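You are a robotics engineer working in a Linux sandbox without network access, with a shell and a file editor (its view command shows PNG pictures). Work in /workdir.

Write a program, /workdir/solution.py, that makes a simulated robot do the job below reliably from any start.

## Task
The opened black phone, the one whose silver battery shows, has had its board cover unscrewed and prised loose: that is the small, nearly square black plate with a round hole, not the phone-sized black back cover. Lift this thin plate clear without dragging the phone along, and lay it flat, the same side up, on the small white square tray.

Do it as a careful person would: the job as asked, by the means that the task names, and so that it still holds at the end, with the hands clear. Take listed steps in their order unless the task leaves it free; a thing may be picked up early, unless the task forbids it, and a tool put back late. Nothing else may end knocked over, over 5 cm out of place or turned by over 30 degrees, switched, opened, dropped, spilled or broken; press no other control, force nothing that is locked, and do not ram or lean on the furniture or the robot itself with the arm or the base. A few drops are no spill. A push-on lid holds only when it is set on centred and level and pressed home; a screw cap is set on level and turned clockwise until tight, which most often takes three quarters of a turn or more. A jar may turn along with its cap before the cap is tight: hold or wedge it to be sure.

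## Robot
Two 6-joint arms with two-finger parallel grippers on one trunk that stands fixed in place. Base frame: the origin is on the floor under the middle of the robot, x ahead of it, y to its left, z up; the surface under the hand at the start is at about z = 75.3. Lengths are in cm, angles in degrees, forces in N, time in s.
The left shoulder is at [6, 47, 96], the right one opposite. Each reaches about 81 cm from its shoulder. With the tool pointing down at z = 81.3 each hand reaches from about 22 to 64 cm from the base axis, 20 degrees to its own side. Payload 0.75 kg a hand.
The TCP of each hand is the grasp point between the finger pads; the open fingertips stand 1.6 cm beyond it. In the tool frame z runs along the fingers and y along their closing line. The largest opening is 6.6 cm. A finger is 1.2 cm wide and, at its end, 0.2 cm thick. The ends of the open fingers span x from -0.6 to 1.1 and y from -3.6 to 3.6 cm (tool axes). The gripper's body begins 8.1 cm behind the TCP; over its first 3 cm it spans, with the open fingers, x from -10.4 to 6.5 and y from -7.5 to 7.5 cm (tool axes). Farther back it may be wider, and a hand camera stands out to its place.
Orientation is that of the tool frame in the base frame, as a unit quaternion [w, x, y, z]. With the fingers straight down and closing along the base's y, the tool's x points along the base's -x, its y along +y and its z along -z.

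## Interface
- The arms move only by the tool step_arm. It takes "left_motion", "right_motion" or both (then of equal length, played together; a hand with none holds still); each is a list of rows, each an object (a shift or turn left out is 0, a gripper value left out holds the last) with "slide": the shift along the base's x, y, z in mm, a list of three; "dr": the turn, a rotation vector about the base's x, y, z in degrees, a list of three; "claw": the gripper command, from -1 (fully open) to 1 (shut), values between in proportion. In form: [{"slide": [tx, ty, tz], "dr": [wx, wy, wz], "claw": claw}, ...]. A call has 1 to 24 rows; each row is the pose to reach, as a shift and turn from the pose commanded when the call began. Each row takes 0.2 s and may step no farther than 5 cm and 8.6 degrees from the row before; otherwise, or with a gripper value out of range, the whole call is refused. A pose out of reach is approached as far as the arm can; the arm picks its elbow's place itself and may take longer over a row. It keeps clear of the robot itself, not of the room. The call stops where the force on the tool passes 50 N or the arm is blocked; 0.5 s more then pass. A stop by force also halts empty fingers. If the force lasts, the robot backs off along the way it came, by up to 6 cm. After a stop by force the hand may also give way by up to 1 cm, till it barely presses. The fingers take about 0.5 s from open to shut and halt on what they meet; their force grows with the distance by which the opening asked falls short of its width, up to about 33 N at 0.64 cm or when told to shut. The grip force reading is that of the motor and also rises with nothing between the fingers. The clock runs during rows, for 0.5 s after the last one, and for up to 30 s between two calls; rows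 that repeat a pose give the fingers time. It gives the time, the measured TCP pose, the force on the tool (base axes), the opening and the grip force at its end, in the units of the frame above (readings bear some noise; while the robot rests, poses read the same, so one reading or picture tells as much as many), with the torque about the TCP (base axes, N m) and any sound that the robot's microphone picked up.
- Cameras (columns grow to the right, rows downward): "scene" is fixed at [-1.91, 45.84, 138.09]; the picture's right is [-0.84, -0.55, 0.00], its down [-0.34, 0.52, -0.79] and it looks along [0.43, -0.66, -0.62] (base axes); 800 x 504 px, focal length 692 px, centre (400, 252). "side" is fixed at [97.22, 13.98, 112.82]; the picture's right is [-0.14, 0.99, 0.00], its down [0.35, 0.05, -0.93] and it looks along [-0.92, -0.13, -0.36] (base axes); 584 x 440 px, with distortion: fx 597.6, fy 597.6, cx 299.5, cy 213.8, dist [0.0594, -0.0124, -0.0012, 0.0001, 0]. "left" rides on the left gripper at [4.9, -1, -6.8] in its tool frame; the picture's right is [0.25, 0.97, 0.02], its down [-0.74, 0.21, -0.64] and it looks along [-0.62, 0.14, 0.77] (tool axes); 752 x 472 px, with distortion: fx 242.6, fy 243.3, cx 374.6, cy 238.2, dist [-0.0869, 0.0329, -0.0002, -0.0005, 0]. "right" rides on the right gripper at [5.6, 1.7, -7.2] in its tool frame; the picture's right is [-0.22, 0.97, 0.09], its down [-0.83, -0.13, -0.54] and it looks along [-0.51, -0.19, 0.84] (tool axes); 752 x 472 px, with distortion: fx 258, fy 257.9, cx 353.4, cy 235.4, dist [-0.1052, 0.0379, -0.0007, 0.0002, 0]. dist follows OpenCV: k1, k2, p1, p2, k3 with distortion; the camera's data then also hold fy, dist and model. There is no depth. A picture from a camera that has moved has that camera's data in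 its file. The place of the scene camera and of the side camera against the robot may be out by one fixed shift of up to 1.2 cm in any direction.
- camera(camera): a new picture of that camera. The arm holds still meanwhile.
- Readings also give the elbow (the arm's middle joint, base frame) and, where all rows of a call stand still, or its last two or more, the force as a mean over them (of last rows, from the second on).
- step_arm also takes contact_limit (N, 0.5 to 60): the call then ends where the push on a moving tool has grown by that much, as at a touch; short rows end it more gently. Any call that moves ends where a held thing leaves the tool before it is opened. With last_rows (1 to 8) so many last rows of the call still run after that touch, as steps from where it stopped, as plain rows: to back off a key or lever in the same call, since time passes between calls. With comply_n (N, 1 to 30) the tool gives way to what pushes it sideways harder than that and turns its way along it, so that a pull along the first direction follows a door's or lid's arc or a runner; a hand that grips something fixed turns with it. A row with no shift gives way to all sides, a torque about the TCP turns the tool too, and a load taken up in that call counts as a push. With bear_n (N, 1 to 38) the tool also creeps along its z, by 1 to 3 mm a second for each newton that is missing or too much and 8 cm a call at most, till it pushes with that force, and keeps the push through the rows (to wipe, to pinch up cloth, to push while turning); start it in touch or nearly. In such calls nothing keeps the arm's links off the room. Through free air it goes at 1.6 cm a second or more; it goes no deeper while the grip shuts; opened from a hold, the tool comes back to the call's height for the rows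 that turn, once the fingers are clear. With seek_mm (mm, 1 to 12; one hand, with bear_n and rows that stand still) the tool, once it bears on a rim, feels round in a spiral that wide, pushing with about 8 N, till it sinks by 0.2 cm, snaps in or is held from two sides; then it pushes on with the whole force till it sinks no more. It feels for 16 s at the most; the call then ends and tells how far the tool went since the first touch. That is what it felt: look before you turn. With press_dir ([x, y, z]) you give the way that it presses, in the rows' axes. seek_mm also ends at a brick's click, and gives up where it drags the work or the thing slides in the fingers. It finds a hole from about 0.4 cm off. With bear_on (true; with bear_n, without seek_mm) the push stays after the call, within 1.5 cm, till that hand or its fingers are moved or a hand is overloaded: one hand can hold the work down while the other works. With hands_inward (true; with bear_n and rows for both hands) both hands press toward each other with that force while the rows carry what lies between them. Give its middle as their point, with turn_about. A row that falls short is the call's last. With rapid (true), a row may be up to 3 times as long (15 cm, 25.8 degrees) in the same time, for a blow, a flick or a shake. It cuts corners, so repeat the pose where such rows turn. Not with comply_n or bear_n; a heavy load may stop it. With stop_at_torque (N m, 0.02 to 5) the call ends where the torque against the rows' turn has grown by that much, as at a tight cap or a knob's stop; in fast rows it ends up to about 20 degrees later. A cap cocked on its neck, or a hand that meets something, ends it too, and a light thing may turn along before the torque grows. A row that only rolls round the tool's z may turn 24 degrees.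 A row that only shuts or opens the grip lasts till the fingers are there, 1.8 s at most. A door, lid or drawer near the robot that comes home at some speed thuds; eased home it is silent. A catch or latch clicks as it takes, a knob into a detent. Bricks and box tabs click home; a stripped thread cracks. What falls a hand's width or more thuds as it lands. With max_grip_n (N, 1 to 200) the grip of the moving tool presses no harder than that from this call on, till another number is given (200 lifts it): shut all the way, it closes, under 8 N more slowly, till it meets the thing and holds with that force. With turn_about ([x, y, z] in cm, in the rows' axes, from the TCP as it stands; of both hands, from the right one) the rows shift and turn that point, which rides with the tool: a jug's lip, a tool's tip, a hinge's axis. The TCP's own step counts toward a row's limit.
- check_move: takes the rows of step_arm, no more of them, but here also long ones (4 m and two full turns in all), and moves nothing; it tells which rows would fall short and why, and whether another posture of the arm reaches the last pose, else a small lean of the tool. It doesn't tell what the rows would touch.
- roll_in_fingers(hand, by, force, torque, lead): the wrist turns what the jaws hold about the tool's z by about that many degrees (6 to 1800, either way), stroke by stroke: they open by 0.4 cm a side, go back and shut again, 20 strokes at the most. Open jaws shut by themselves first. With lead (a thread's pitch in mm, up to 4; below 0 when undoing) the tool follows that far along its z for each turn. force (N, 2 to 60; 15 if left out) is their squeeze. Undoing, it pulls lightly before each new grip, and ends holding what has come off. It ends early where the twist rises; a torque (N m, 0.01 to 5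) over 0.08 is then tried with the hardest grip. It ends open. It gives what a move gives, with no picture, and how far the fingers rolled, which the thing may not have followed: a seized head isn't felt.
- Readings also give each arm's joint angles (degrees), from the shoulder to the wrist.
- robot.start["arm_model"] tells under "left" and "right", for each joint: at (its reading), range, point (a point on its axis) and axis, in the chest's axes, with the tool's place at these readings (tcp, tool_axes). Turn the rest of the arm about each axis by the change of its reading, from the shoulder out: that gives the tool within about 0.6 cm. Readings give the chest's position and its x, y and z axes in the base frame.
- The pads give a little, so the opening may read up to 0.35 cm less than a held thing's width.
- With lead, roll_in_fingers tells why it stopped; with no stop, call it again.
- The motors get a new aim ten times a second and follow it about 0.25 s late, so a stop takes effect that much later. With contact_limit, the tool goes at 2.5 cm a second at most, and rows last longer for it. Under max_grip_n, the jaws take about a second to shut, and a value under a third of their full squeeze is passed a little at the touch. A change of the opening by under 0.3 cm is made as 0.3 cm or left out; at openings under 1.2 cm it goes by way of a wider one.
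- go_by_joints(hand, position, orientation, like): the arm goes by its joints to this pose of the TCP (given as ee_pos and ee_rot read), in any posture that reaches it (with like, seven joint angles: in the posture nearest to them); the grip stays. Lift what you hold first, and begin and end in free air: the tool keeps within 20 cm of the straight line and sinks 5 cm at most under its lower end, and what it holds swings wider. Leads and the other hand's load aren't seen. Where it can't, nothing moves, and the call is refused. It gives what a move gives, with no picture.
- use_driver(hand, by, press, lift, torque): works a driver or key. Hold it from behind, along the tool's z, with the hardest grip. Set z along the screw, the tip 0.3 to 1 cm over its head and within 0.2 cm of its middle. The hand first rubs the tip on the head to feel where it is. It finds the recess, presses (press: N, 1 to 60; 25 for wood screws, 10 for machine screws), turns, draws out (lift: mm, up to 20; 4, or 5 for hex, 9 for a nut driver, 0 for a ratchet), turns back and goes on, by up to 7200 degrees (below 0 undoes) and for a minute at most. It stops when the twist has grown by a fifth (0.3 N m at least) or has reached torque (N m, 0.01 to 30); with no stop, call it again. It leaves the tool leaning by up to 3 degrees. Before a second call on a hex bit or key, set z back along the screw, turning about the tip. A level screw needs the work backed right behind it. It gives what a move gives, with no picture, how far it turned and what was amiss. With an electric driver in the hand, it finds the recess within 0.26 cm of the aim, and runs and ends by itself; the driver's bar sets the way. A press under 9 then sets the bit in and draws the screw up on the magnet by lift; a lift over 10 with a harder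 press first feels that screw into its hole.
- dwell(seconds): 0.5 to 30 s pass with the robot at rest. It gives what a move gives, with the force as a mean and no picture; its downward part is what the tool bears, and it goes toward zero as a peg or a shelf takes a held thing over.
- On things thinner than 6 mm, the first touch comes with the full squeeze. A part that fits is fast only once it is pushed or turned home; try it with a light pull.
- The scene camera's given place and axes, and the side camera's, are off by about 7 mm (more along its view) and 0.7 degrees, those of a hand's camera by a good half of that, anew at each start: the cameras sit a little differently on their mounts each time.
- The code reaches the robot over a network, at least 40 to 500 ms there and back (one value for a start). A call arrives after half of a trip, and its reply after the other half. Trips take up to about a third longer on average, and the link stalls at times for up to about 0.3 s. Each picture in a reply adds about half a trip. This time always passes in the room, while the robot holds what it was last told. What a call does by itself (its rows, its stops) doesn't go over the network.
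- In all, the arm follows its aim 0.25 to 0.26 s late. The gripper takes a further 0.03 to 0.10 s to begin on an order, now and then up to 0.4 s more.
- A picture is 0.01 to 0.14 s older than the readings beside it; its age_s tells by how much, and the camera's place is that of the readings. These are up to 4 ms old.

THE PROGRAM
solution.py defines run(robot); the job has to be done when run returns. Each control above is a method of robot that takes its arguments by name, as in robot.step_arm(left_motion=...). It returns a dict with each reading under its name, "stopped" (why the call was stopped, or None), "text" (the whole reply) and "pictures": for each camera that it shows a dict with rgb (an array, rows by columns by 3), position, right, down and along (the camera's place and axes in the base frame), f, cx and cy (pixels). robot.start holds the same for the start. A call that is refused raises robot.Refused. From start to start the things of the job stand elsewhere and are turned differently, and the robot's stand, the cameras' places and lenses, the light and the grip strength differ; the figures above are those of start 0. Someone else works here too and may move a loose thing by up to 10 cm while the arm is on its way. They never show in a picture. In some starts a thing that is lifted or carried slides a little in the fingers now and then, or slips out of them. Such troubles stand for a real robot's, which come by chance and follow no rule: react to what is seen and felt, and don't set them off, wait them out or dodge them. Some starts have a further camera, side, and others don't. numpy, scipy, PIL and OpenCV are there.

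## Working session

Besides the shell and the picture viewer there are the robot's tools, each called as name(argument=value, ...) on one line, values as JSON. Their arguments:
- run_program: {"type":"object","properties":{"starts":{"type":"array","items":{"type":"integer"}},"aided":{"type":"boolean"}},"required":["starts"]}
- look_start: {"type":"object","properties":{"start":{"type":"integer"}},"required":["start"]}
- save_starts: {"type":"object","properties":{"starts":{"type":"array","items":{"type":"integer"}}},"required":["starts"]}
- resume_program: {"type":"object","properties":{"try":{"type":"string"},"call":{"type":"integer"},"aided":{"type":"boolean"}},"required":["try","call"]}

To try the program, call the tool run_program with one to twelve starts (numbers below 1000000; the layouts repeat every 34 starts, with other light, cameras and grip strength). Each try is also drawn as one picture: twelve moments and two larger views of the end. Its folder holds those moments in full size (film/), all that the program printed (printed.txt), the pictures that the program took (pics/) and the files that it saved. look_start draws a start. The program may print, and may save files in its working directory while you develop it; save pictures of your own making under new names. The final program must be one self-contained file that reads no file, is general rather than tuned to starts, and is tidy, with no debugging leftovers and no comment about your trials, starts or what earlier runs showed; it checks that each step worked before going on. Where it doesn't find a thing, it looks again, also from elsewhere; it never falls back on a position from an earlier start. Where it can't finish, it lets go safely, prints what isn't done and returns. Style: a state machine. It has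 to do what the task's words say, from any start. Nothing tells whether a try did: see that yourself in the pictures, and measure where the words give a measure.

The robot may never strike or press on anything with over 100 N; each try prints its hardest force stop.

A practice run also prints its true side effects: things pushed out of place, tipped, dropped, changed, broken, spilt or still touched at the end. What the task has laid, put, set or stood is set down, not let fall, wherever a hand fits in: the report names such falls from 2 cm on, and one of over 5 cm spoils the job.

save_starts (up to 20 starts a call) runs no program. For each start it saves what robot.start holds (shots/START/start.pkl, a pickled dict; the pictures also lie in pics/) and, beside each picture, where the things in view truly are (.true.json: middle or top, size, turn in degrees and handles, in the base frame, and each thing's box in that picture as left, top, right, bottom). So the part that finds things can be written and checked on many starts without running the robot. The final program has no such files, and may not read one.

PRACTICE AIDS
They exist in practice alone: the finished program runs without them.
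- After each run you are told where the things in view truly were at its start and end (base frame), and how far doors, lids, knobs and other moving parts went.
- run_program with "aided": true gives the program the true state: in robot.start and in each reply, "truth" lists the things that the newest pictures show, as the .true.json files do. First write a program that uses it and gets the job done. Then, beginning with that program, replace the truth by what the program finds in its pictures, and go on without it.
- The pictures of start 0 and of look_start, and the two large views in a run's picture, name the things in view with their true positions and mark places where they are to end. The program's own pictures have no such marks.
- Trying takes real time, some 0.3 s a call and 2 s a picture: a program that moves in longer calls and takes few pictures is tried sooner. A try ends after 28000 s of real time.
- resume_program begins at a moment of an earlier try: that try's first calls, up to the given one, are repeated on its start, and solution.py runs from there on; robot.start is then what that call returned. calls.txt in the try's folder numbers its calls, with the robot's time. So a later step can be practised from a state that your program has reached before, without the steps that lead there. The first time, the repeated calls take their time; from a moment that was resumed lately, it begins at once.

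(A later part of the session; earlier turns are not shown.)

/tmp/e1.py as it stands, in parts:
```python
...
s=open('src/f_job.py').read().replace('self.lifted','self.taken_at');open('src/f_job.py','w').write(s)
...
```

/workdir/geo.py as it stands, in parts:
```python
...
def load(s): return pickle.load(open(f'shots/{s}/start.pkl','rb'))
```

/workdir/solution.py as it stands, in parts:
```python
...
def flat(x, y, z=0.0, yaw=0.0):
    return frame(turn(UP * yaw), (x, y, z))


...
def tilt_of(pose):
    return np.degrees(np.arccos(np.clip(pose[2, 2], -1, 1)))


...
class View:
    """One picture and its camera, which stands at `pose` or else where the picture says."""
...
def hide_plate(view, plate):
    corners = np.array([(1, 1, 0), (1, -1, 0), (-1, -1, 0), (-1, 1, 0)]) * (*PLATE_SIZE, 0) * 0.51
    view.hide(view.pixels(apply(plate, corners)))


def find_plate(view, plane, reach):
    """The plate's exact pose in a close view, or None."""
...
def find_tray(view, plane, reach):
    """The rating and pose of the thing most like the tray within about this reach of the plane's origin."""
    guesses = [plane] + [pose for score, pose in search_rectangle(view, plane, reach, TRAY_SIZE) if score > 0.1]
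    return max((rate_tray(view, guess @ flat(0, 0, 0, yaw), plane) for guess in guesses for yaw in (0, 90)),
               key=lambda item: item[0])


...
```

View /workdir/v/ends034.png

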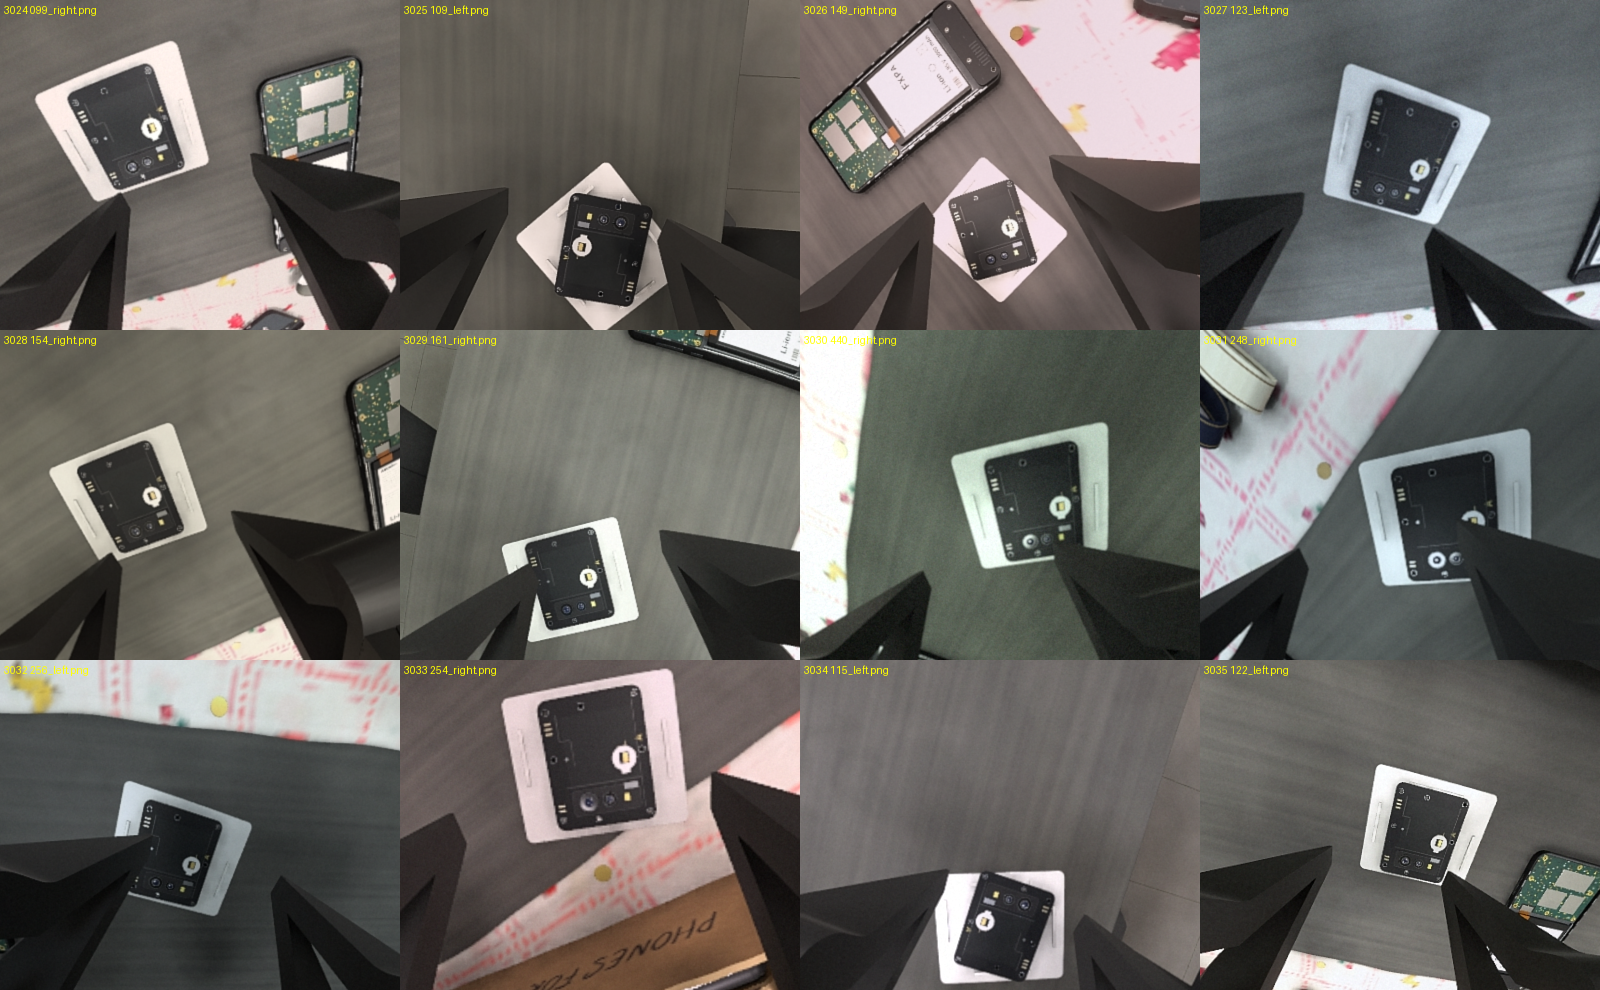

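View /workdir/runs/034_start3030/film.png

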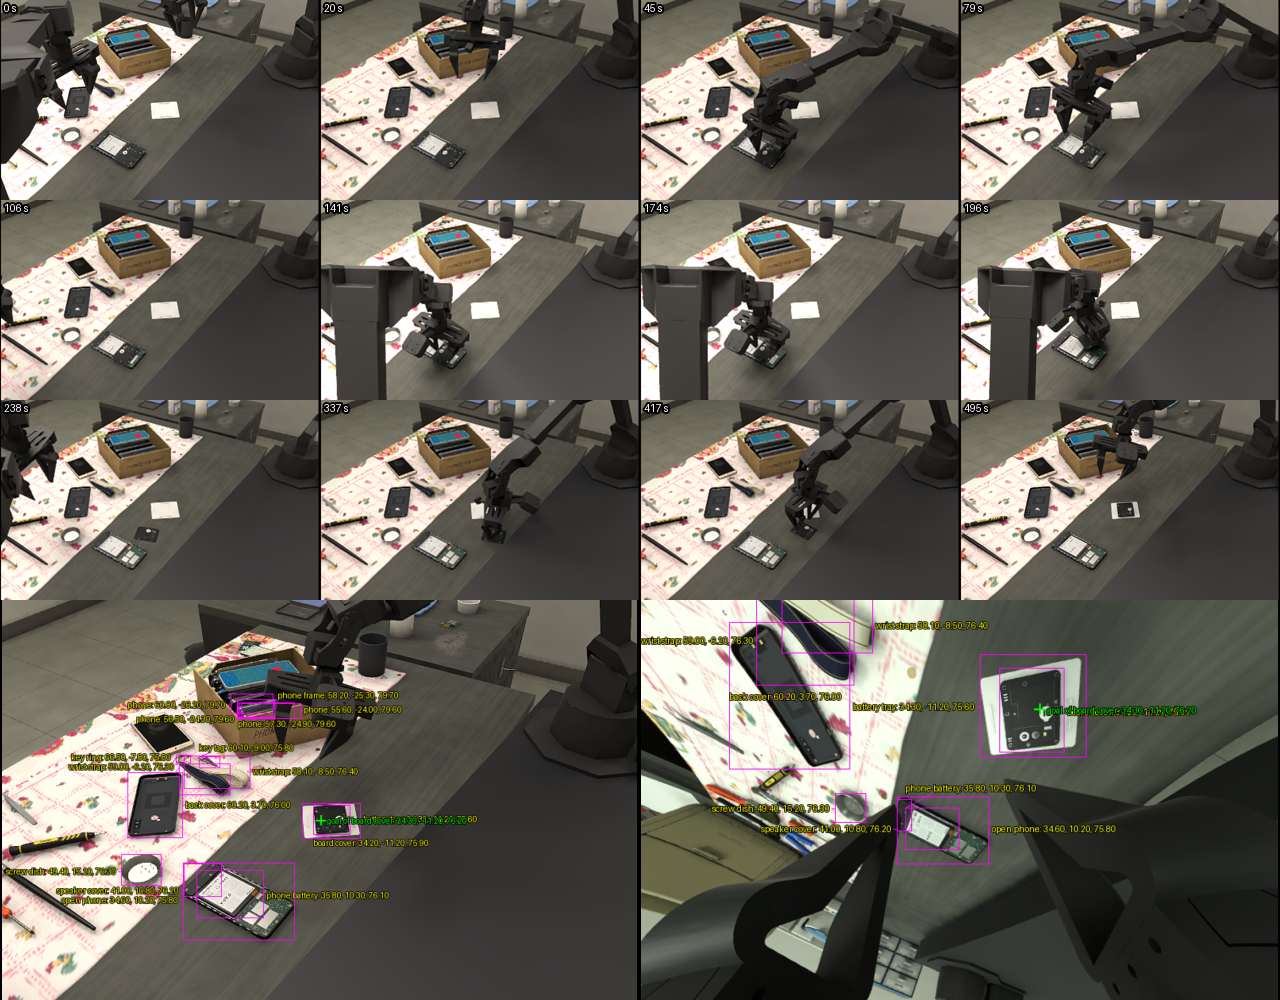

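run_program(starts=[40001,40004,40007,40010,40013,40016,40019,40022,40025,40028,40031,40034])

```text
start 40001: the program ran to its end; ended at 236 s after 174 calls; force stops 0; side effects: none; picture: runs/035_start40001/film.png
truly, at the start (base frame, cm): board cover middle [34.0, 14.0, 76.5], turned 91.0 degrees; battery tray middle [39.5, -16.2, 75.8], turned -169.0 degrees; phone middle [52.3, -26.6, 79.7], turned 141.0 degrees; phone middle [53.2, -27.1, 79.8], turned 141.0 degrees; phone middle [54.3, -27.0, 79.8], turned 141.0 degrees; open phone middle [38.4, 13.5, 76.0], turned 91.0 degrees; phone battery middle [39.6, 13.6, 76.3], turned 91.0 degrees; phone middle [55.2, -27.4, 79.8], turned 141.0 degrees; phone frame middle [56.2, -27.5, 79.8], turned 141.0 degrees; speaker cover middle [44.9, 13.6, 76.3], turned 91.0 degrees; phone middle [57.5, -27.3, 79.4], turned 141.0 degrees; phone middle [58.6, -26.8, 79.3], turned 141.0 degrees; phone middle [59.2, -27.5, 79.9], turned 141.0 degrees; phone screen middle [59.8, -27.5, 79.8], turned 139.0 degrees; phone middle [60.4, -28.0, 79.7], turned 141.0 degrees; phone middle [61.8, -26.7, 79.8], turned 141.0 degrees
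truly, at the end (base frame, cm): board cover middle [39.5, -16.3, 76.1], turned 11.0 degrees; battery tray middle [39.5, -16.3, 75.8], turned -169.0 degrees; phone middle [52.3, -26.6, 79.7], turned 141.0 degrees; phone middle [53.2, -27.1, 79.8], turned 141.0 degrees; phone middle [54.3, -27.0, 79.8], turned 141.0 degrees; phone middle [55.2, -27.4, 79.8], turned 141.0 degrees; phone frame middle [56.2, -27.5, 79.8], turned 141.0 degrees; phone middle [57.5, -27.3, 79.4], turned 141.0 degrees; wrist strap middle [59.9, -6.9, 76.6], its own corners [[67.1, -8.0, 76.5], [67.1, -6.0, 76.5], [67.1, -6.0, 76.3], [67.1, -8.0, 76.3]], 54% lying open; phone middle [58.6, -26.8, 79.3], turned 141.0 degrees; phone middle [59.2, -27.5, 79.9], turned 141.0 degrees; phone screen middle [59.8, -27.5, 79.8], turned 139.0 degrees; wrist strap middle [60.9, -4.7, 76.4], its own corners [[67.2, -7.3, 76.0], [67.7, -5.2, 76.0], [67.7, -5.2, 75.9], [67.2, -7.3, 75.9]], 61% lying open; key tag middle [61.8, -7.5, 75.9], turned to -0.3 degrees (shut -85.0, open 85.0); phone middle [60.4, -28.0, 79.7], turned 141.0 degrees; phone middle [61.8, -26.7, 79.8], turned 141.0 degrees
truly, parts that move: key tag turns from -85 (shut) to 85 (open) degrees: -0.3 at the start, -0.3 to -0.3 on the way, -0.3 at the end
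Done: the board cover lies flat on the tray.

start 40004: the program ran to its end; ended at 397 s after 403 calls; force stops 0; side effects: none; picture: runs/035_start40004/film.png
truly, at the start (base frame, cm): board cover middle [31.5, 12.2, 75.8], turned 89.0 degrees; battery tray middle [24.1, -16.1, 75.1], turned 39.0 degrees; phone middle [48.6, -27.7, 79.0], turned 136.0 degrees; phone middle [49.5, -28.2, 79.1], turned 136.0 degrees; phone battery middle [37.0, 11.6, 75.5], turned 89.0 degrees; open phone middle [35.8, 11.6, 75.3], turned 89.0 degrees; phone middle [50.5, -28.2, 79.0], turned 136.0 degrees; phone middle [51.4, -28.6, 79.1], turned 136.0 degrees; speaker cover middle [42.3, 11.4, 75.6], turned 89.0 degrees; phone frame middle [52.4, -28.7, 79.0], turned 136.0 degrees; phone middle [53.6, -28.6, 78.7], turned 136.0 degrees; phone middle [54.6, -28.2, 78.5], turned 136.0 degrees; phone middle [55.2, -28.9, 79.1], turned 136.0 degrees; phone screen middle [55.8, -28.9, 79.0], turned 134.0 degrees; phone middle [56.4, -29.4, 79.0], turned 136.0 degrees; screw dish middle [50.1, 14.2, 75.7], turned 32.0 degrees
truly, at the end (base frame, cm): board cover middle [24.3, -16.0, 75.4], turned -1.0 degrees; battery tray middle [24.1, -16.2, 75.1], turned 39.0 degrees; phone middle [48.6, -27.7, 79.0], turned 136.0 degrees; phone middle [49.5, -28.2, 79.1], turned 136.0 degrees; open phone middle [35.6, 11.6, 75.3], turned 89.0 degrees; phone battery middle [36.8, 11.6, 75.5], turned 89.0 degrees; phone middle [50.5, -28.2, 79.0], turned 136.0 degrees; phone middle [51.4, -28.6, 79.1], turned 136.0 degrees; speaker cover middle [42.1, 11.5, 75.6], turned 89.0 degrees; phone frame middle [52.4, -28.7, 79.0], turned 136.0 degrees; wrist strap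 middle [56.5, -9.7, 75.9], its own corners [[63.7, -11.1, 75.8], [63.8, -9.1, 75.8], [63.8, -9.1, 75.6], [63.7, -11.1, 75.6]], 54% lying open; phone middle [53.6, -28.6, 78.7], turned 136.0 degrees; wrist strap middle [57.6, -7.5, 75.7], its own corners [[63.8, -10.4, 75.3], [64.4, -8.3, 75.3], [64.4, -8.3, 75.2], [63.8, -10.4, 75.2]], 61% lying open; phone middle [54.6, -28.2, 78.5], turned 136.0 degrees; phone middle [55.2, -28.9, 79.1], turned 136.0 degrees; key tag middle [58.4, -10.4, 75.2], turned to -0.3 degrees (shut -85.0, open 85.0)
truly, parts that move: key tag turns from -85 (shut) to 85 (open) degrees: -0.3 at the start, -0.3 to -0.3 on the way, -0.3 at the end; swivel cap turns from 0 (shut) to 360 (open) degrees: -0 at the start, -0 to -0 on the way, -0 at the end; chain link turns from -85 (shut) to 85 (open) degrees: 0 at the start, 0 to 0 on the way, 0 at the end
The step 'carry' was cut short: stopped in row 9 (left hand): the held thing left the tool; the commanded pose is now the measured one
The step 'carry' was cut short: the plate isn't in the fingers
The step 'lift' was cut short: stopped in row 2 (right hand): the held thing left the tool; the commanded pose is now the measured one
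The step 'lift' was cut short: stopped in row 2 (right hand): the held thing left the tool; the commanded pose is now the measured one
Done: the board cover lies flat on the tray.

start 40007: the program ran to its end; ended at 176 s after 120 calls; force stops 0; side effects: none; picture: runs/035_start40007/film.png
truly, at the start (base frame, cm): board cover middle [30.1, 2.0, 75.9], turned 83.0 degrees; battery tray middle [30.6, -31.0, 75.2], turned -49.0 degrees; phone battery middle [35.5, 0.8, 75.7], turned 83.0 degrees; open phone middle [34.3, 0.9, 75.4], turned 83.0 degrees; speaker cover middle [40.7, 0.2, 75.7], turned 83.0 degrees; screw dish middle [47.4, 0.7, 75.9], turned 61.0 degrees; phone middle [46.1, -39.2, 79.1], turned 156.0 degrees; phone middle [47.0, -39.8, 79.2], turned 155.0 degrees; phone middle [47.9, -40.0, 79.2], turned 156.0 degrees; phone middle [48.7, -40.6, 79.2], turned 156.0 degrees; phone frame middle [49.6, -40.9, 79.1], turned 155.0 degrees; phone middle [50.7, -41.0, 78.8], turned 155.0 degrees; phone middle [52.3, -41.6, 79.3], turned 157.0 degrees; phone middle [51.9, -40.8, 78.7], turned 156.0 degrees; phone screen middle [52.8, -41.8, 79.0], turned 154.0 degrees; phone middle [53.3, -42.3, 79.1], turned 154.0 degrees
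truly, at the end (base frame, cm): board cover middle [30.7, -30.9, 75.5], turned 131.0 degrees; battery tray middle [30.7, -31.0, 75.2], turned -49.0 degrees; phone middle [46.1, -39.2, 79.1], turned 156.0 degrees; phone middle [47.0, -39.8, 79.2], turned 155.0 degrees; phone middle [47.9, -40.0, 79.2], turned 156.0 degrees; phone middle [48.7, -40.6, 79.2], turned 156.0 degrees; phone frame middle [49.6, -40.9, 79.1], turned 155.0 degrees; wrist strap middle [52.8, -22.2, 76.0], its own corners [[59.8, -24.3, 75.9], [60.1, -22.3, 75.9], [60.1, -22.3, 75.8], [59.8, -24.3, 75.8]], 54% lying open; phone middle [50.7, -41.0, 78.8], turned 155.0 degrees; phone middle [52.3, -41.6, 79.3], turned 157.0 degrees; wrist strap middle [54.1, -20.2, 75.9], its own corners [[60.0, -23.6, 75.5], [60.8, -21.6, 75.5], [60.8, -21.6, 75.3], [60.0, -23.6, 75.3]], 61% lying open; key tag middle [54.7, -23.1, 75.4], turned to -0.3 degrees (shut -85.0, open 85.0); phone screen middle [52.8, -41.8, 79.0], turned 154.0 degrees; phone middle [53.3, -42.3, 79.1], turned 154.0 degrees; bottle cap middle [52.5, 47.6, 88.7], turned 83.0 degrees; phone middle [54.8, -41.4, 79.2], turned 157.0 degrees
truly, parts that move: batteries drawer slides from 0 (shut) to 90 (open) mm: 0 at the start, 0 to 0 on the way, 0 at the end; boards drawer slides from 0 (shut) to 90 (open) mm: 0 at the start, 0 to 0 on the way, 0 at the end; key tag turns from -85 (shut) to 85 (open) degrees: -0.3 at the start, -0.3 to -0.3 on the way, -0.3 at the end; bath lid turns from 0 (shut) to 100 (open) degrees: -0 at the start, -0 to -0 on the way, -0 at the end; swabs drawer slides from 0 (shut) to 90 (open) mm: 0 at the start, 0 to 0 on the way, 0 at the end
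Done: the board cover lies flat on the tray.

start 40010: the program ran to its end; ended at 177 s after 142 calls; force stops 0; side effects: none; picture: runs/035_start40010/film.png
truly, at the start (base frame, cm): board cover middle [30.8, 8.0, 75.7], turned 95.0 degrees; battery tray middle [25.2, -12.2, 75.1], turned 137.0 degrees; speaker cover middle [41.6, 8.5, 75.6], turned 95.0 degrees; phone battery middle [36.3, 8.0, 75.5], turned 95.0 degrees; open phone middle [35.2, 7.9, 75.3], turned 95.0 degrees; screw dish middle [49.6, 13.6, 75.8], turned 84.0 degrees; phone middle [56.0, -25.5, 79.0], turned 134.0 degrees; phone middle [56.8, -26.1, 79.1], turned 134.0 degrees; phone middle [57.7, -26.4, 79.0], turned 134.0 degrees; phone middle [58.5, -27.0, 79.1], turned 134.0 degrees; phone frame middle [59.5, -27.4, 79.1], turned 134.0 degrees; phone middle [60.7, -27.6, 78.7], turned 134.0 degrees; phone middle [61.8, -27.4, 78.5], turned 134.0 degrees; phone middle [62.3, -28.3, 79.1], turned 134.0 degrees; phone screen middle [62.8, -28.4, 79.0], turned 132.0 degrees; phone middle [63.2, -29.0, 79.0], turned 134.0 degrees
truly, at the end (base frame, cm): board cover middle [25.0, -12.3, 75.3], turned 136.0 degrees; battery tray middle [25.1, -12.2, 75.1], turned 137.0 degrees; bottle cap middle [42.4, 50.8, 88.6], turned 112.0 degrees; distilled water bottle middle [42.4, 50.8, 81.9], turned 112.0 degrees; open phone middle [35.0, 7.8, 75.3], turned 95.0 degrees; phone battery middle [36.2, 7.9, 75.5], turned 95.0 degrees; speaker cover middle [41.5, 8.4, 75.6], turned 95.0 degrees; phone middle [56.0, -25.5, 79.0], turned 134.0 degrees; phone middle [56.8, -26.1, 79.1], turned 134.0 degrees; wrist strap middle [58.1, -10.9, 75.9], its own corners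 [[65.5, -11.4, 75.8], [65.3, -9.4, 75.7], [65.3, -9.4, 75.6], [65.5, -11.4, 75.6]], 54% lying open; phone middle [57.7, -26.4, 79.0], turned 134.0 degrees; wrist strap middle [59.0, -8.6, 75.7], its own corners [[65.5, -10.7, 75.3], [65.9, -8.6, 75.3], [65.8, -8.6, 75.2], [65.5, -10.7, 75.2]], 61% lying open; phone middle [58.5, -27.0, 79.1], turned 134.0 degrees; batteries drawer middle [27.6, 77.4, 87.2], slid to 0.0 (shut 0.0, open 9.0); phone frame middle [59.5, -27.4, 79.1], turned 134.0 degrees; start key middle [51.1, 66.2, 78.9], slid to -0.0 (shut 0.0, open 0.2)
truly, parts that move: key tag turns from -85 (shut) to 85 (open) degrees: -0.3 at the start, -0.3 to -0.3 on the way, -0.3 at the end; batteries drawer slides from 0 (shut) to 90 (open) mm: 0 at the start, 0 to 0 on the way, 0 at the end; start key slides from 0 (shut) to 2 (open) mm: -0 at the start, -0 to -0 on the way, -0 at the end; bath lid turns from 0 (shut) to 100 (open) degrees: -0 at the start, -0 to -0 on the way, -0 at the end; swabs drawer slides from 0 (shut) to 90 (open) mm: 0 at the start, 0 to 0 on the way, 0 at the end
Done: the board cover lies flat on the tray.

start 40013: the program ran to its end; ended at 108 s after 85 calls; force stops 0; side effects: none; picture: runs/035_start40013/film.png
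truly, at the start (base frame, cm): board cover middle [33.1, 5.6, 75.4], turned 87.0 degrees; battery tray middle [24.4, -9.5, 74.8], turned -100.0 degrees; phone middle [53.1, -31.7, 78.8], turned 127.0 degrees; phone middle [54.0, -32.1, 78.7], turned 127.0 degrees; phone middle [54.7, -32.9, 78.8], turned 127.0 degrees; open phone middle [37.4, 4.9, 75.0], turned 87.0 degrees; phone battery middle [38.6, 4.8, 75.2], turned 87.0 degrees; phone frame middle [55.6, -33.4, 78.6], turned 127.0 degrees; wrist strap middle [57.4, -17.1, 75.6], its own corners [[64.5, -18.7, 75.5], [64.7, -16.7, 75.4], [64.7, -16.7, 75.3], [64.5, -18.7, 75.3]], 54% lying open; speaker cover middle [43.9, 4.5, 75.3], turned 87.0 degrees; phone middle [56.8, -33.8, 78.4], turned 127.0 degrees; wrist strap middle [58.6, -14.9, 75.4], its own corners [[64.7, -18.0, 75.0], [65.4, -16.0, 75.0], [65.3, -16.0, 74.9], [64.7, -18.0, 74.9]], 61% lying open; key tag middle [59.3, -17.9, 74.9], turned to -0.3 degrees (shut -85.0, open 85.0); phone middle [58.0, -33.9, 78.2], turned 127.0 degrees; phone middle [58.2, -34.8, 78.8], turned 127.0 degrees; screw dish middle [49.9, 5.2, 75.4], turned 86.0 degrees
truly, at the end (base frame, cm): board cover middle [24.5, -9.7, 75.0], turned 40.0 degrees; battery tray middle [24.4, -9.5, 74.8], turned -100.0 degrees; open phone middle [37.2, 4.8, 75.0], turned 87.0 degrees; phone battery middle [38.4, 4.7, 75.2], turned 87.0 degrees; speaker cover middle [43.7, 4.4, 75.3], turned 87.0 degrees; screw dish middle [49.9, 5.2, 75.4], turned 86.0 degrees; wrist strap middle [57.4, -17.1, 75.6], its own corners [[64.5, -18.7, 75.5], [64.7, -16.7, 75.4], [64.7, -16.7, 75.3], [64.5, -18.7, 75.3]], 54% lying open; wrist strap middle [58.6, -14.9, 75.4], its own corners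 [[64.7, -18.0, 75.0], [65.4, -16.0, 75.0], [65.3, -16.0, 74.9], [64.7, -18.0, 74.9]], 61% lying open; phone middle [54.0, -32.1, 78.7], turned 127.0 degrees; phone middle [54.7, -32.9, 78.8], turned 127.0 degrees; phone frame middle [55.6, -33.4, 78.6], turned 127.0 degrees; back cover middle [61.2, -5.3, 75.1], turned -144.0 degrees; phone middle [56.8, -33.8, 78.4], turned 127.0 degrees; glitter phone middle [63.7, -39.4, 83.1], turned 143.0 degrees; phone middle [58.2, -34.8, 78.8], turned 127.0 degrees; phone middle [59.1, -35.7, 78.7], turned 127.0 degrees
truly, parts that move: key tag turns from -85 (shut) to 85 (open) degrees: -0.3 at the start, -0.3 to -0.3 on the way, -0.3 at the end
Done: the board cover lies flat on the tray.

start 40016: the program ran to its end; ended at 116 s after 89 calls; force stops 0; side effects: none; picture: runs/035_start40016/film.png
truly, at the start (base frame, cm): board cover middle [33.3, 4.0, 75.3], turned 89.0 degrees; battery tray middle [29.8, -8.3, 74.7], turned -2.0 degrees; phone battery middle [38.7, 3.4, 75.1], turned 89.0 degrees; speaker cover middle [44.0, 3.2, 75.2], turned 89.0 degrees; open phone middle [37.5, 3.4, 74.9], turned 89.0 degrees; screw dish middle [50.2, 3.5, 75.3], turned 75.0 degrees; orange screwdriver middle [61.0, 24.7, 75.2], turned 180.0 degrees; long brush middle [65.2, 18.3, 75.2], turned 8.0 degrees; back cover middle [61.7, -6.1, 75.0], turned -143.0 degrees; blue cross screwdriver middle [58.5, 30.4, 75.3], turned -173.0 degrees; wrist strap middle [58.2, -17.9, 75.5], its own corners [[65.4, -19.3, 75.4], [65.4, -17.3, 75.3], [65.4, -17.3, 75.2], [65.4, -19.3, 75.2]], 54% lying open; blue star screwdriver middle [65.0, 26.4, 75.3], turned 179.0 degrees; wrist strap middle [59.3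, -15.7, 75.3], its own corners [[65.5, -18.6, 74.9], [66.1, -16.6, 74.9], [66.1, -16.6, 74.8], [65.5, -18.6, 74.8]], 61% lying open; phone middle [54.7, -34.5, 78.7], turned 140.0 degrees; black screwdriver middle [72.0, 9.4, 75.4], turned -89.0 degrees; phone middle [55.6, -34.8, 78.6], turned 139.0 degrees
truly, at the end (base frame, cm): board cover middle [30.0, -8.2, 74.8], turned 178.0 degrees; battery tray middle [29.6, -8.2, 74.7], turned -2.0 degrees; open phone middle [37.5, 3.4, 74.9], turned 89.0 degrees; phone battery middle [38.7, 3.4, 75.1], turned 89.0 degrees; speaker cover middle [44.0, 3.2, 75.2], turned 89.0 degrees; bottle cap middle [45.6, 53.2, 88.2], turned 141.0 degrees; screw dish middle [50.2, 3.5, 75.3], turned 75.0 degrees; distilled water bottle middle [45.6, 53.2, 81.5], turned 141.0 degrees; wrist strap middle [58.2, -17.9, 75.5], its own corners [[65.4, -19.3, 75.4], [65.4, -17.3, 75.3], [65.4, -17.3, 75.2], [65.4, -19.3, 75.2]], 54% lying open; wrist strap middle [59.3, -15.7, 75.3], its own corners [[65.5, -18.6, 74.9], [66.1, -16.6, 74.9], [66.1, -16.6, 74.8], [65.5, -18.6, 74.8]], 61% lying open; back cover middle [61.7, -6.1, 75.0], turned -143.0 degrees; key tag middle [60.1, -18.6, 74.8], turned to -0.3 degrees (shut -85.0, open 85.0); bath lid middle [57.7, 69.1, 85.0], turned to -0.0 degrees (shut 0.0, open 100.0); key ring middle [66.5, -18.3, 74.9], turned 85.0 degrees; phone middle [55.6, -34.8, 78.6], turned 139.0 degrees; speakers drawer middle [38.1, 73.3, 76.4], slid to 0.0 (shut 0.0, open 9.0)
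truly, parts that move: swivel cap turns from 0 (shut) to 360 (open) degrees: 0 at the start, 0 to 0 on the way, 0 at the end; key tag turns from -85 (shut) to 85 (open) degrees: -0.3 at the start, -0.3 to -0.3 on the way, -0.3 at the end; bath lid turns from 0 (shut) to 100 (open) degrees: -0 at the start, -0 to -0 on the way, -0 at the end; speakers drawer slides from 0 (shut) to 90 (open) mm: 0 at the start, 0 to 0 on the way, 0 at the end
Done: the board cover lies flat on the tray.

start 40019: the program ran to its end; ended at 167 s after 116 calls; force stops 0; side effects: none; picture: runs/035_start40019/film.png
truly, at the start (base frame, cm): board cover middle [30.3, 14.5, 76.0], turned 97.0 degrees; battery tray middle [30.2, -4.0, 75.4], turned -21.0 degrees; screw dish middle [44.3, 23.8, 76.0], turned 58.0 degrees; orange screwdriver middle [53.4, 37.6, 75.9], turned -169.0 degrees; long brush middle [59.3, 34.3, 75.9], turned 7.0 degrees; bottle cap middle [44.4, 60.4, 88.8], turned 136.0 degrees; blue star screwdriver middle [59.1, 42.4, 75.9], turned -161.0 degrees; speaker cover middle [41.1, 15.3, 75.9], turned 97.0 degrees; blue cross screwdriver middle [57.4, 47.1, 75.9], turned -175.0 degrees; phone battery middle [35.8, 14.7, 75.8], turned 97.0 degrees; phone middle [57.3, -16.0, 79.3], turned 107.0 degrees; open phone middle [34.6, 14.5, 75.5], turned 97.0 degrees; swivel cap middle [64.8, 44.3, 75.9], turned to 0.0 degrees (shut 0.0, open 360.0); phone middle [57.8, -16.9, 79.4], turned 107.0 degrees; distilled water bottle middle [44.4, 60.4, 82.2], turned 136.0 degrees; swivel cap middle [63.5, 47.6, 75.9], turned to -0.0 degrees (shut 0.0, open 360.0)
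truly, at the end (base frame, cm): board cover middle [30.3, -4.1, 75.6], turned 159.0 degrees; battery tray middle [30.2, -3.9, 75.4], turned -21.0 degrees; open phone middle [34.6, 14.5, 75.5], turned 97.0 degrees; phone battery middle [35.8, 14.7, 75.8], turned 97.0 degrees; phone middle [57.3, -16.0, 79.3], turned 107.0 degrees; speaker cover middle [41.0, 15.3, 75.9], turned 97.0 degrees; phone middle [57.8, -16.9, 79.4], turned 107.0 degrees; wrist strap middle [58.2, -3.5, 76.1], its own corners [[65.5, -3.9, 76.0], [65.3, -1.9, 76.0], [65.3, -1.9, 75.9], [65.5, -3.9, 75.9]], 54% lying open; phone middle [58.6, -17.5, 79.3], turned 107.0 degrees; phone middle [59.2, -18.4, 79.4], turned 107.0 degrees; wrist strap middle [59.0, -1.2, 76.0], its own corners [[65.5, -3.2, 75.6], [65.8, -1.1, 75.6], [65.8, -1.1, 75.4], [65.5, -3.2, 75.4]], 61% lying open; phone frame middle [59.9, -19.1, 79.5], turned 107.0 degrees; key tag middle [60.2, -4.0, 75.5], turned to -0.3 degrees (shut -85.0, open 85.0); phone middle [61.0, -19.7, 79.0], turned 107.0 degrees; phone middle [62.3, -20.9, 79.4], turned 106.0 degrees; back cover middle [59.9, 8.7, 75.7], turned -134.0 degrees
truly, parts that move: swivel cap turns from 0 (shut) to 360 (open) degrees: 0 at the start, 0 to 0 on the way, 0 at the end; swivel cap turns from 0 (shut) to 360 (open) degrees: -0 at the start, -0 to -0 on the way, -0 at the end; swivel cap turns from 0 (shut) to 360 (open) degrees: 0 at the start, 0 to 0 on the way, 0 at the end; key tag turns from -85 (shut) to 85 (open) degrees: -0.3 at the start, -0.3 to -0.3 on the way, -0.3 at the end
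Done: the board cover lies flat on the tray.

start 40022: the program ran to its end; ended at 109 s after 94 calls; force stops 0; side effects: none; picture: runs/035_start40022/film.png
truly, at the start (base frame, cm): board cover middle [30.7, 10.2, 76.3], turned 96.0 degrees; battery tray middle [34.4, -11.1, 75.6], turned 132.0 degrees; speaker cover middle [41.5, 10.8, 76.2], turned 96.0 degrees; phone battery middle [36.2, 10.2, 76.1], turned 96.0 degrees; open phone middle [35.0, 10.1, 75.8], turned 96.0 degrees; screw dish middle [49.4, 15.2, 76.3], turned 90.0 degrees; phone middle [54.8, -23.3, 79.5], turned 133.0 degrees; back cover middle [60.2, 3.7, 76.0], turned -136.0 degrees; phone middle [55.6, -24.0, 79.6], turned 132.0 degrees; phone middle [56.5, -24.3, 79.6], turned 131.0 degrees; phone middle [57.3, -24.9, 79.6], turned 129.0 degrees; long brush middle [58.8, 26.8, 76.2], turned 5.0 degrees; phone frame middle [58.2, -25.3, 79.7], turned 131.0 degrees; black screwdriver middle [64.1, 18.6, 76.3], turned -125.0 degrees; wrist strap middle [59.0, -6.2, 76.3], its own corners [[65.5, -8.3, 75.9], [65.8, -6.2, 75.9], [65.8, -6.2, 75.7], [65.5, -8.3, 75.7]], 61% lying open; phone middle [59.3, -25.5, 79.2], turned 132.0 degrees
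truly, at the end (base frame, cm): board cover middle [34.3, -11.2, 75.9], turned 132.0 degrees; battery tray middle [34.4, -11.1, 75.6], turned 132.0 degrees; phone battery middle [36.2, 10.3, 76.1], turned 95.0 degrees; open phone middle [35.0, 10.2, 75.8], turned 95.0 degrees; speaker cover middle [41.5, 10.8, 76.2], turned 95.0 degrees; wrist strap middle [58.1, -8.5, 76.4], its own corners [[65.5, -9.0, 76.3], [65.3, -7.0, 76.3], [65.3, -7.0, 76.2], [65.5, -9.0, 76.2]], 54% lying open; phone middle [54.8, -23.3, 79.5], turned 133.0 degrees; wrist strap middle [59.0, -6.2, 76.3], its own corners [[65.5, -8.3, 75.9], [65.8, -6.2, 75.9], [65.8, -6.2, 75.7], [65.5, -8.3, 75.7]], 61% lying open; phone middle [55.6, -24.0, 79.6], turned 132.0 degrees; distilled water bottle middle [36.7, 56.7, 82.5], turned 90.0 degrees; phone middle [56.5, -24.3, 79.6], turned 131.0 degrees; key tag middle [60.1, -9.0, 75.8], turned to -0.3 degrees (shut -85.0, open 85.0); phone middle [57.3, -24.9, 79.6], turned 129.0 degrees; phone frame middle [58.2, -25.3, 79.7], turned 131.0 degrees; back cover middle [60.2, 3.7, 76.0], turned -136.0 degrees; screw dish middle [49.4, 15.2, 76.3], turned 90.0 degrees
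truly, parts that move: start key slides from 0 (shut) to 2 (open) mm: -0 at the start, -0 to -0 on the way, -0 at the end; key tag turns from -85 (shut) to 85 (open) degrees: -0.3 at the start, -0.3 to -0.3 on the way, -0.3 at the end
Done: the board cover lies flat on the tray.

start 40025: the program ran to its end; ended at 268 s after 166 calls; force stops 0; side effects: none; picture: runs/035_start40025/film.png
truly, at the start (base frame, cm): board cover middle [33.7, 16.8, 76.0], turned 96.0 degrees; battery tray middle [46.3, -16.2, 75.4], turned 159.0 degrees; phone battery middle [39.2, 16.9, 75.8], turned 96.0 degrees; open phone middle [38.0, 16.7, 75.5], turned 96.0 degrees; speaker cover middle [44.4, 17.4, 75.9], turned 96.0 degrees; screw dish middle [51.2, 17.4, 76.0], turned 63.0 degrees; phone middle [56.0, -21.0, 79.2], turned 155.0 degrees; phone middle [57.0, -21.4, 79.3], turned 155.0 degrees; phone middle [58.0, -21.2, 79.3], turned 155.0 degrees; phone middle [58.9, -21.5, 79.3], turned 155.0 degrees; phone frame middle [59.9, -21.5, 79.4], turned 155.0 degrees; back cover middle [63.2, 10.6, 75.7], turned -135.0 degrees; phone middle [61.1, -21.2, 78.9], turned 155.0 degrees; phone middle [62.2, -20.7, 78.8], turned 155.0 degrees; phone middle [62.9, -21.3, 79.4], turned 155.0 degrees; phone screen middle [63.4, -21.2, 79.2], turned 153.0 degrees
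truly, at the end (base frame, cm): board cover middle [46.3, -16.3, 75.7], turned 159.0 degrees; battery tray middle [46.1, -16.2, 75.4], turned 159.0 degrees; phone middle [56.0, -21.0, 79.2], turned 155.0 degrees; phone middle [57.0, -21.4, 79.3], turned 155.0 degrees; phone middle [58.0, -21.2, 79.3], turned 155.0 degrees; phone middle [58.9, -21.5, 79.3], turned 155.0 degrees; phone frame middle [59.9, -21.5, 79.4], turned 155.0 degrees; phone middle [61.1, -21.2, 78.9], turned 155.0 degrees; phone middle [62.2, -20.7, 78.8], turned 155.0 degrees; phone middle [62.9, -21.3, 79.4], turned 155.0 degrees; phone screen middle [63.4, -21.2, 79.2], turned 153.0 degrees; phone middle [64.1, -21.6, 79.2], turned 155.0 degrees; phone middle [65.3, -20.2, 79.3], turned 155.0 degrees; phone middle [66.2, -21.6, 79.3], turned 155.0 degrees; phone middle [67.0, -20.4, 78.9], turned 155.0 degrees; phone middle [67.8, -20.3, 79.4], turned 179.0 degrees
truly, parts that move: swivel cap turns from 0 (shut) to 360 (open) degrees: 0 at the start, 0 to 0 on the way, 0 at the end; key tag turns from -85 (shut) to 85 (open) degrees: -0.3 at the start, -0.3 to -0.3 on the way, -0.3 at the end
Done: the board cover lies flat on the tray.

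start 40028: the program ran to its end; ended at 144 s after 128 calls; force stops 0; side effects: none; picture: runs/035_start40028/film.png
truly, at the start (base frame, cm): board cover middle [29.1, 12.5, 74.8], turned 89.0 degrees; battery tray middle [30.1, -10.2, 74.1], turned -14.0 degrees; phone battery middle [34.6, 12.0, 74.5], turned 89.0 degrees; speaker cover middle [39.9, 11.9, 74.6], turned 89.0 degrees; open phone middle [33.4, 12.0, 74.3], turned 89.0 degrees; screw dish middle [51.8, 17.6, 74.7], turned 34.0 degrees; phone middle [47.8, -26.5, 78.0], turned 149.0 degrees; phone middle [48.7, -27.0, 78.1], turned 148.0 degrees; phone middle [49.7, -27.0, 78.0], turned 144.0 degrees; phone middle [50.6, -27.5, 78.1], turned 141.0 degrees; wrist strap middle [54.4, -9.0, 74.9], its own corners [[61.6, -10.3, 74.8], [61.6, -8.3, 74.8], [61.6, -8.3, 74.6], [61.6, -10.3, 74.6]], 54% lying open; phone frame middle [51.6, -27.6, 78.2], turned 146.0 degrees; wrist strap middle [55.5, -6.8, 74.7], its own corners [[61.7, -9.6, 74.3], [62.3, -7.5, 74.3], [62.3, -7.5, 74.2], [61.7, -9.6, 74.2]], 61% lying open; phone middle [53.9, -27.1, 77.5], turned 146.0 degrees; key tag middle [56.3, -9.7, 74.2], turned to -0.3 degrees (shut -85.0, open 85.0); phone middle [54.5, -27.8, 78.1], turned 145.0 degrees
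truly, at the end (base frame, cm): board cover middle [30.1, -10.2, 74.3], turned 105.0 degrees; battery tray middle [30.1, -10.2, 74.1], turned -14.0 degrees; phone battery middle [34.5, 12.1, 74.5], turned 89.0 degrees; bottle cap middle [46.6, 57.1, 87.6], turned 99.0 degrees; open phone middle [33.3, 12.1, 74.3], turned 89.0 degrees; speaker cover middle [39.8, 12.0, 74.6], turned 89.0 degrees; wrist strap middle [54.4, -9.0, 74.9], its own corners [[61.6, -10.3, 74.8], [61.6, -8.3, 74.8], [61.6, -8.3, 74.6], [61.6, -10.3, 74.6]], 54% lying open; wrist strap middle [55.5, -6.8, 74.7], its own corners [[61.7, -9.6, 74.3], [62.3, -7.5, 74.3], [62.3, -7.5, 74.2], [61.7, -9.6, 74.2]], 61% lying open; phone middle [47.8, -26.5, 78.0], turned 149.0 degrees; phone middle [48.7, -27.0, 78.1], turned 148.0 degrees; key tag middle [56.3, -9.7, 74.2], turned to -0.3 degrees (shut -85.0, open 85.0); phone middle [49.7, -27.0, 78.0], turned 144.0 degrees; phone middle [50.6, -27.5, 78.1], turned 141.0 degrees; phone frame middle [51.6, -27.6, 78.2], turned 146.0 degrees; back cover middle [57.7, 2.9, 74.5], turned -142.0 degrees; distilled water bottle middle [46.6, 57.1, 80.9], turned 99.0 degrees
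truly, parts that move: key tag turns from -85 (shut) to 85 (open) degrees: -0.3 at the start, -0.3 to -0.3 on the way, -0.3 at the end; batteries drawer slides from 0 (shut) to 90 (open) mm: 0 at the start, 0 to 0 on the way, 0 at the end; swivel cap turns from 0 (shut) to 360 (open) degrees: 0 at the start, 0 to 0 on the way, 0 at the end
Done: the board cover lies flat on the tray.

start 40031: the program ran to its end; ended at 314 s after 329 calls; force stops 0; side effects: none; picture: runs/035_start40031/film.png
truly, at the start (base frame, cm): board cover middle [32.2, 6.5, 75.5], turned 91.0 degrees; battery tray middle [40.2, -19.4, 74.9], turned 142.0 degrees; phone battery middle [37.7, 6.1, 75.3], turned 91.0 degrees; open phone middle [36.5, 6.1, 75.1], turned 91.0 degrees; speaker cover middle [43.0, 6.2, 75.4], turned 91.0 degrees; screw dish middle [50.5, 7.4, 75.5], turned 64.0 degrees; phone middle [53.7, -30.3, 78.7], turned 135.0 degrees; phone middle [54.4, -31.1, 78.8], turned 135.0 degrees; phone middle [55.3, -31.4, 78.8], turned 132.0 degrees; phone middle [56.0, -32.1, 78.8], turned 121.0 degrees; phone frame middle [56.9, -32.5, 78.8], turned 120.0 degrees; phone middle [58.0, -32.8, 78.4], turned 131.0 degrees; wrist strap middle [58.0, -14.2, 75.7], its own corners [[65.3, -15.3, 75.5], [65.3, -13.3, 75.5], [65.3, -13.3, 75.4], [65.3, -15.3, 75.4]], 54% lying open; phone middle [59.2, -32.8, 78.3], turned 132.0 degrees; phone middle [59.5, -33.7, 78.9], turned 129.0 degrees; phone screen middle [60.0, -33.9, 78.7], turned 130.0 degrees
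truly, at the end (base frame, cm): board cover middle [40.2, -19.6, 75.2], turned 142.0 degrees; battery tray middle [40.2, -19.4, 74.9], turned 142.0 degrees; phone middle [53.7, -30.3, 78.7], turned 135.0 degrees; wrist strap middle [58.0, -14.2, 75.7], its own corners [[65.3, -15.3, 75.5], [65.3, -13.3, 75.5], [65.3, -13.3, 75.4], [65.3, -15.3, 75.4]], 54% lying open; phone middle [54.4, -31.1, 78.8], turned 135.0 degrees; phone middle [55.3, -31.4, 78.8], turned 132.0 degrees; wrist strap middle [59.1, -12.0, 75.5], its own corners [[65.4, -14.6, 75.1], [65.9, -12.6, 75.1], [65.9, -12.6, 74.9], [65.4, -14.6, 74.9]], 61% lying open; phone middle [56.0, -32.1, 78.8], turned 121.0 degrees; key tag middle [60.0, -14.9, 75.0], turned to -0.3 degrees (shut -85.0, open 85.0); phone frame middle [56.9, -32.5, 78.8], turned 120.0 degrees; bottle cap middle [48.0, 54.8, 88.4], turned 91.0 degrees; phone middle [58.0, -32.8, 78.4], turned 131.0 degrees; phone middle [59.2, -32.8, 78.3], turned 132.0 degrees; phone middle [59.5, -33.7, 78.9], turned 129.0 degrees; phone screen middle [60.0, -33.9, 78.7], turned 130.0 degrees; phone middle [60.4, -34.5, 78.7], turned 131.0 degrees
truly, parts that move: batteries drawer slides from 0 (shut) to 90 (open) mm: 0 at the start, 0 to 0 on the way, 0 at the end; key tag turns from -85 (shut) to 85 (open) degrees: -0.3 at the start, -0.3 to -0.3 on the way, -0.3 at the end; swabs drawer slides from 0 (shut) to 90 (open) mm: -0 at the start, -0 to -0 on the way, -0 at the end; boards drawer slides from 0 (shut) to 90 (open) mm: 0 at the start, 0 to 0 on the way, 0 at the end
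The step 'lift' was cut short: stopped in row 3 (right hand): the held thing left the tool; the commanded pose is now the measured one
The step 'carry' was cut short: stopped in row 9 (right hand): the held thing left the tool; the commanded pose is now the measured one
The step 'carry' was cut short: stopped in row 7 (right hand): the held thing left the tool; the commanded pose is now the measured one
The step 'lift' was cut short: stopped in row 2 (right hand): the held thing left the tool; the commanded pose is now the measured one
The step 'lift' was cut short: stopped in row 2 (right hand): the held thing left the tool; the commanded pose is now the measured one
The step 'lift' was cut short: stopped in row 2 (right hand): the held thing left the tool; the commanded pose is now the measured one
The step 'set_down' was cut short: stopped in row 4 (right hand): the held thing left the tool; the commanded pose is now the measured one
Done: the board cover lies flat on the tray.

start 40034: the program ran to its end; ended at 270 s after 249 calls; force stops 0; side effects: none; picture: runs/035_start40034/film.png
truly, at the start (base frame, cm): board cover middle [58.8, -53.6, 76.7], turned 38.0 degrees; battery tray middle [32.6, -76.5, 76.0], turned -96.0 degrees; open phone middle [61.1, -57.2, 76.2], turned 38.0 degrees; phone battery middle [61.9, -58.2, 76.4], turned 38.0 degrees
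truly, at the end (base frame, cm): board cover middle [33.0, -76.7, 76.2], turned 83.0 degrees; battery tray middle [33.0, -76.5, 76.0], turned -96.0 degrees; phone middle [46.9, -92.9, 79.9], turned 85.0 degrees; phone middle [46.6, -93.8, 80.0], turned 85.0 degrees; phone middle [46.7, -94.8, 79.9], turned 85.0 degrees; phone middle [46.4, -95.8, 80.0], turned 84.0 degrees; phone frame middle [46.4, -96.7, 80.1], turned 84.0 degrees; phone middle [46.7, -97.8, 79.6], turned 84.0 degrees; phone middle [46.6, -99.5, 80.0], turned 84.0 degrees; phone middle [46.3, -100.6, 79.9], turned 86.0 degrees; wrist strap middle [58.0, -86.7, 76.8], its own corners [[61.5, -93.2, 76.7], [63.1, -92.0, 76.7], [63.1, -92.0, 76.5], [61.5, -93.2, 76.5]], 54% lying open; phone middle [47.6, -101.8, 79.9], turned 74.0 degrees; phone middle [46.3, -102.7, 80.0], turned 84.0 degrees; glitter phone middle [45.5, -106.2, 84.3], turned 84.0 degrees; cardboard box middle [45.2, -104.4, 80.2], turned -1.0 degrees; key tag middle [58.7, -88.7, 76.1], turned to -0.3 degrees (shut -85.0, open 85.0)
truly, parts that move: key tag turns from -85 (shut) to 85 (open) degrees: -0.3 at the start, -0.3 to -0.3 on the way, -0.3 at the end; chain link turns from -85 (shut) to 85 (open) degrees: 0 at the start, 0 to 0 on the way, 0 at the end; chain link turns from -85 (shut) to 85 (open) degrees: 0 at the start, 0 to 0 on the way, 0 at the end; chain link turns from -85 (shut) to 85 (open) degrees: 0.1 at the start, 0.1 to 0.1 on the way, 0.1 at the end; chain link turns from -85 (shut) to 85 (open) degrees: 0 at the start, 0 to 0 on the way, 0 at the end
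The step 'lift' was cut short: the plate isn't in the fingers
The step 'carry' was cut short: stopped in row 5 (right hand): the held thing left the tool; the commanded pose is now the measured one
The step 'carry' was cut short: stopped in row 6 (right hand): the held thing left the tool; the commanded pose is now the measured one
The step 'lift' was cut short: stopped in row 2 (right hand): the held thing left the tool; the commanded pose is now the measured one
Done: the board cover lies flat on the tray.
```

```bash
cd /workdir && cmp solution.py runs/034_start3024/solution.py && cmp solution.py runs/035_start40034/solution.py && echo same-as-tested; grep -nE "open\(|pickle|truth|DBG|log\(|import " solution.py; for d in runs/03[45]_start*; do n=$(grep -cE "left the tool|isn't in the fingers" $d/printed.txt); [ $n -gt 0 ] && echo $d slips $n; done; python - <<'EOF'
import glob, json, numpy as np
from PIL import Image, ImageDraw
import solution as s
ds=sorted(glob.glob('runs/035_start*'))
S=Image.new('RGB',(4*400,3*330))
for i,d in enumerate(ds):
    f=sorted(glob.glob(d+'/pics/*.png'))[-1]
    im=Image.open(f).convert('RGB').crop((176,0,576,330))
    ImageDraw.Draw(im).text((4,4),d[-5:]+' '+f.split('/')[-1],fill=(255,255,0))
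    S.paste(im,(i%4*400,i//4*330))
S.save('v/ends035.png')
for d in sorted(glob.glob('runs/03[45]_start*')):
    f=sorted(glob.glob(d+'/pics/*.png'))[-1]
    try:
        p=json.load(open(f[:-4]+'.json')); p['rgb']=np.array(Image.open(f).convert('RGB'))
        v=s.View(p); e=v.pose[:3,3]; a=v.pose[:3,2]; c=e+a*(75.3-e[2])/a[2]
        pl=s.find_plate(v,s.flat(c[0],c[1],75.3),18)
        s.hide_plate(v,pl)
        r,t=s.find_tray(v,s.flat(*pl[:2,3],pl[2,3]-0.3),8)
        rel=np.linalg.inv(t)@pl
        print(d[-5:], 'rating %.2f off %.2f tilt %.1f'%(r,np.hypot(*rel[:2,3]),s.tilt_of(rel)))
    except Exception as ex: print(d[-5:],'not measured',repr(ex)[:80])
EOF
```

```text
same-as-tested
10:import collections
11:import contextlib
12:import itertools
14:import cv2
15:import numpy as np
16:from numpy.linalg import inv, norm
17:from scipy.ndimage import map_coordinates, maximum_filter
18:from scipy.optimize import least_squares
19:from scipy.spatial.transform import Rotation
runs/034_start3029 slips 1
runs/034_start3030 slips 5
runs/034_start3032 slips 2
runs/035_start40004 slips 4
runs/035_start40031 slips 7
runs/035_start40034 slips 4
t3024 rating 1.15 off 0.14 tilt 1.0
t3025 rating 0.86 off 0.12 tilt 0.7
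t3026 rating 0.99 off 0.11 tilt 0.6
t3027 rating 1.10 off 0.11 tilt 0.3
t3028 rating 1.02 off 0.12 tilt 1.9
t3029 rating 0.83 off 0.22 tilt 1.5
t3030 rating 1.07 off 0.14 tilt 0.6
t3031 not measured TypeError("'NoneType' object is not subscriptable")
t3032 rating 0.89 off 0.21 tilt 1.0
t3033 rating 1.01 off 0.15 tilt 0.7
t3034 rating 1.02 off 0.18 tilt 0.4
t3035 rating 1.07 off 0.25 tilt 1.2
40001 rating 0.89 off 0.08 tilt 0.8
40004 rating 0.00 off 0.04 tilt 1.7
40007 rating 1.05 off 0.09 tilt 0.4
40010 rating 1.05 off 0.10 tilt 1.9
40013 rating 0.80 off 0.20 tilt 0.6
40016 rating 1.14 off 0.32 tilt 3.4
40019 rating 1.10 off 0.26 tilt 1.3
40022 rating 0.00 off 0.19 tilt 4.3
40025 rating 0.88 off 0.18 tilt 1.9
40028 rating 0.83 off 0.04 tilt 0.7
40031 rating 1.09 off 0.13 tilt 1.7
40034 rating 1.13 off 0.17 tilt 1.3
```

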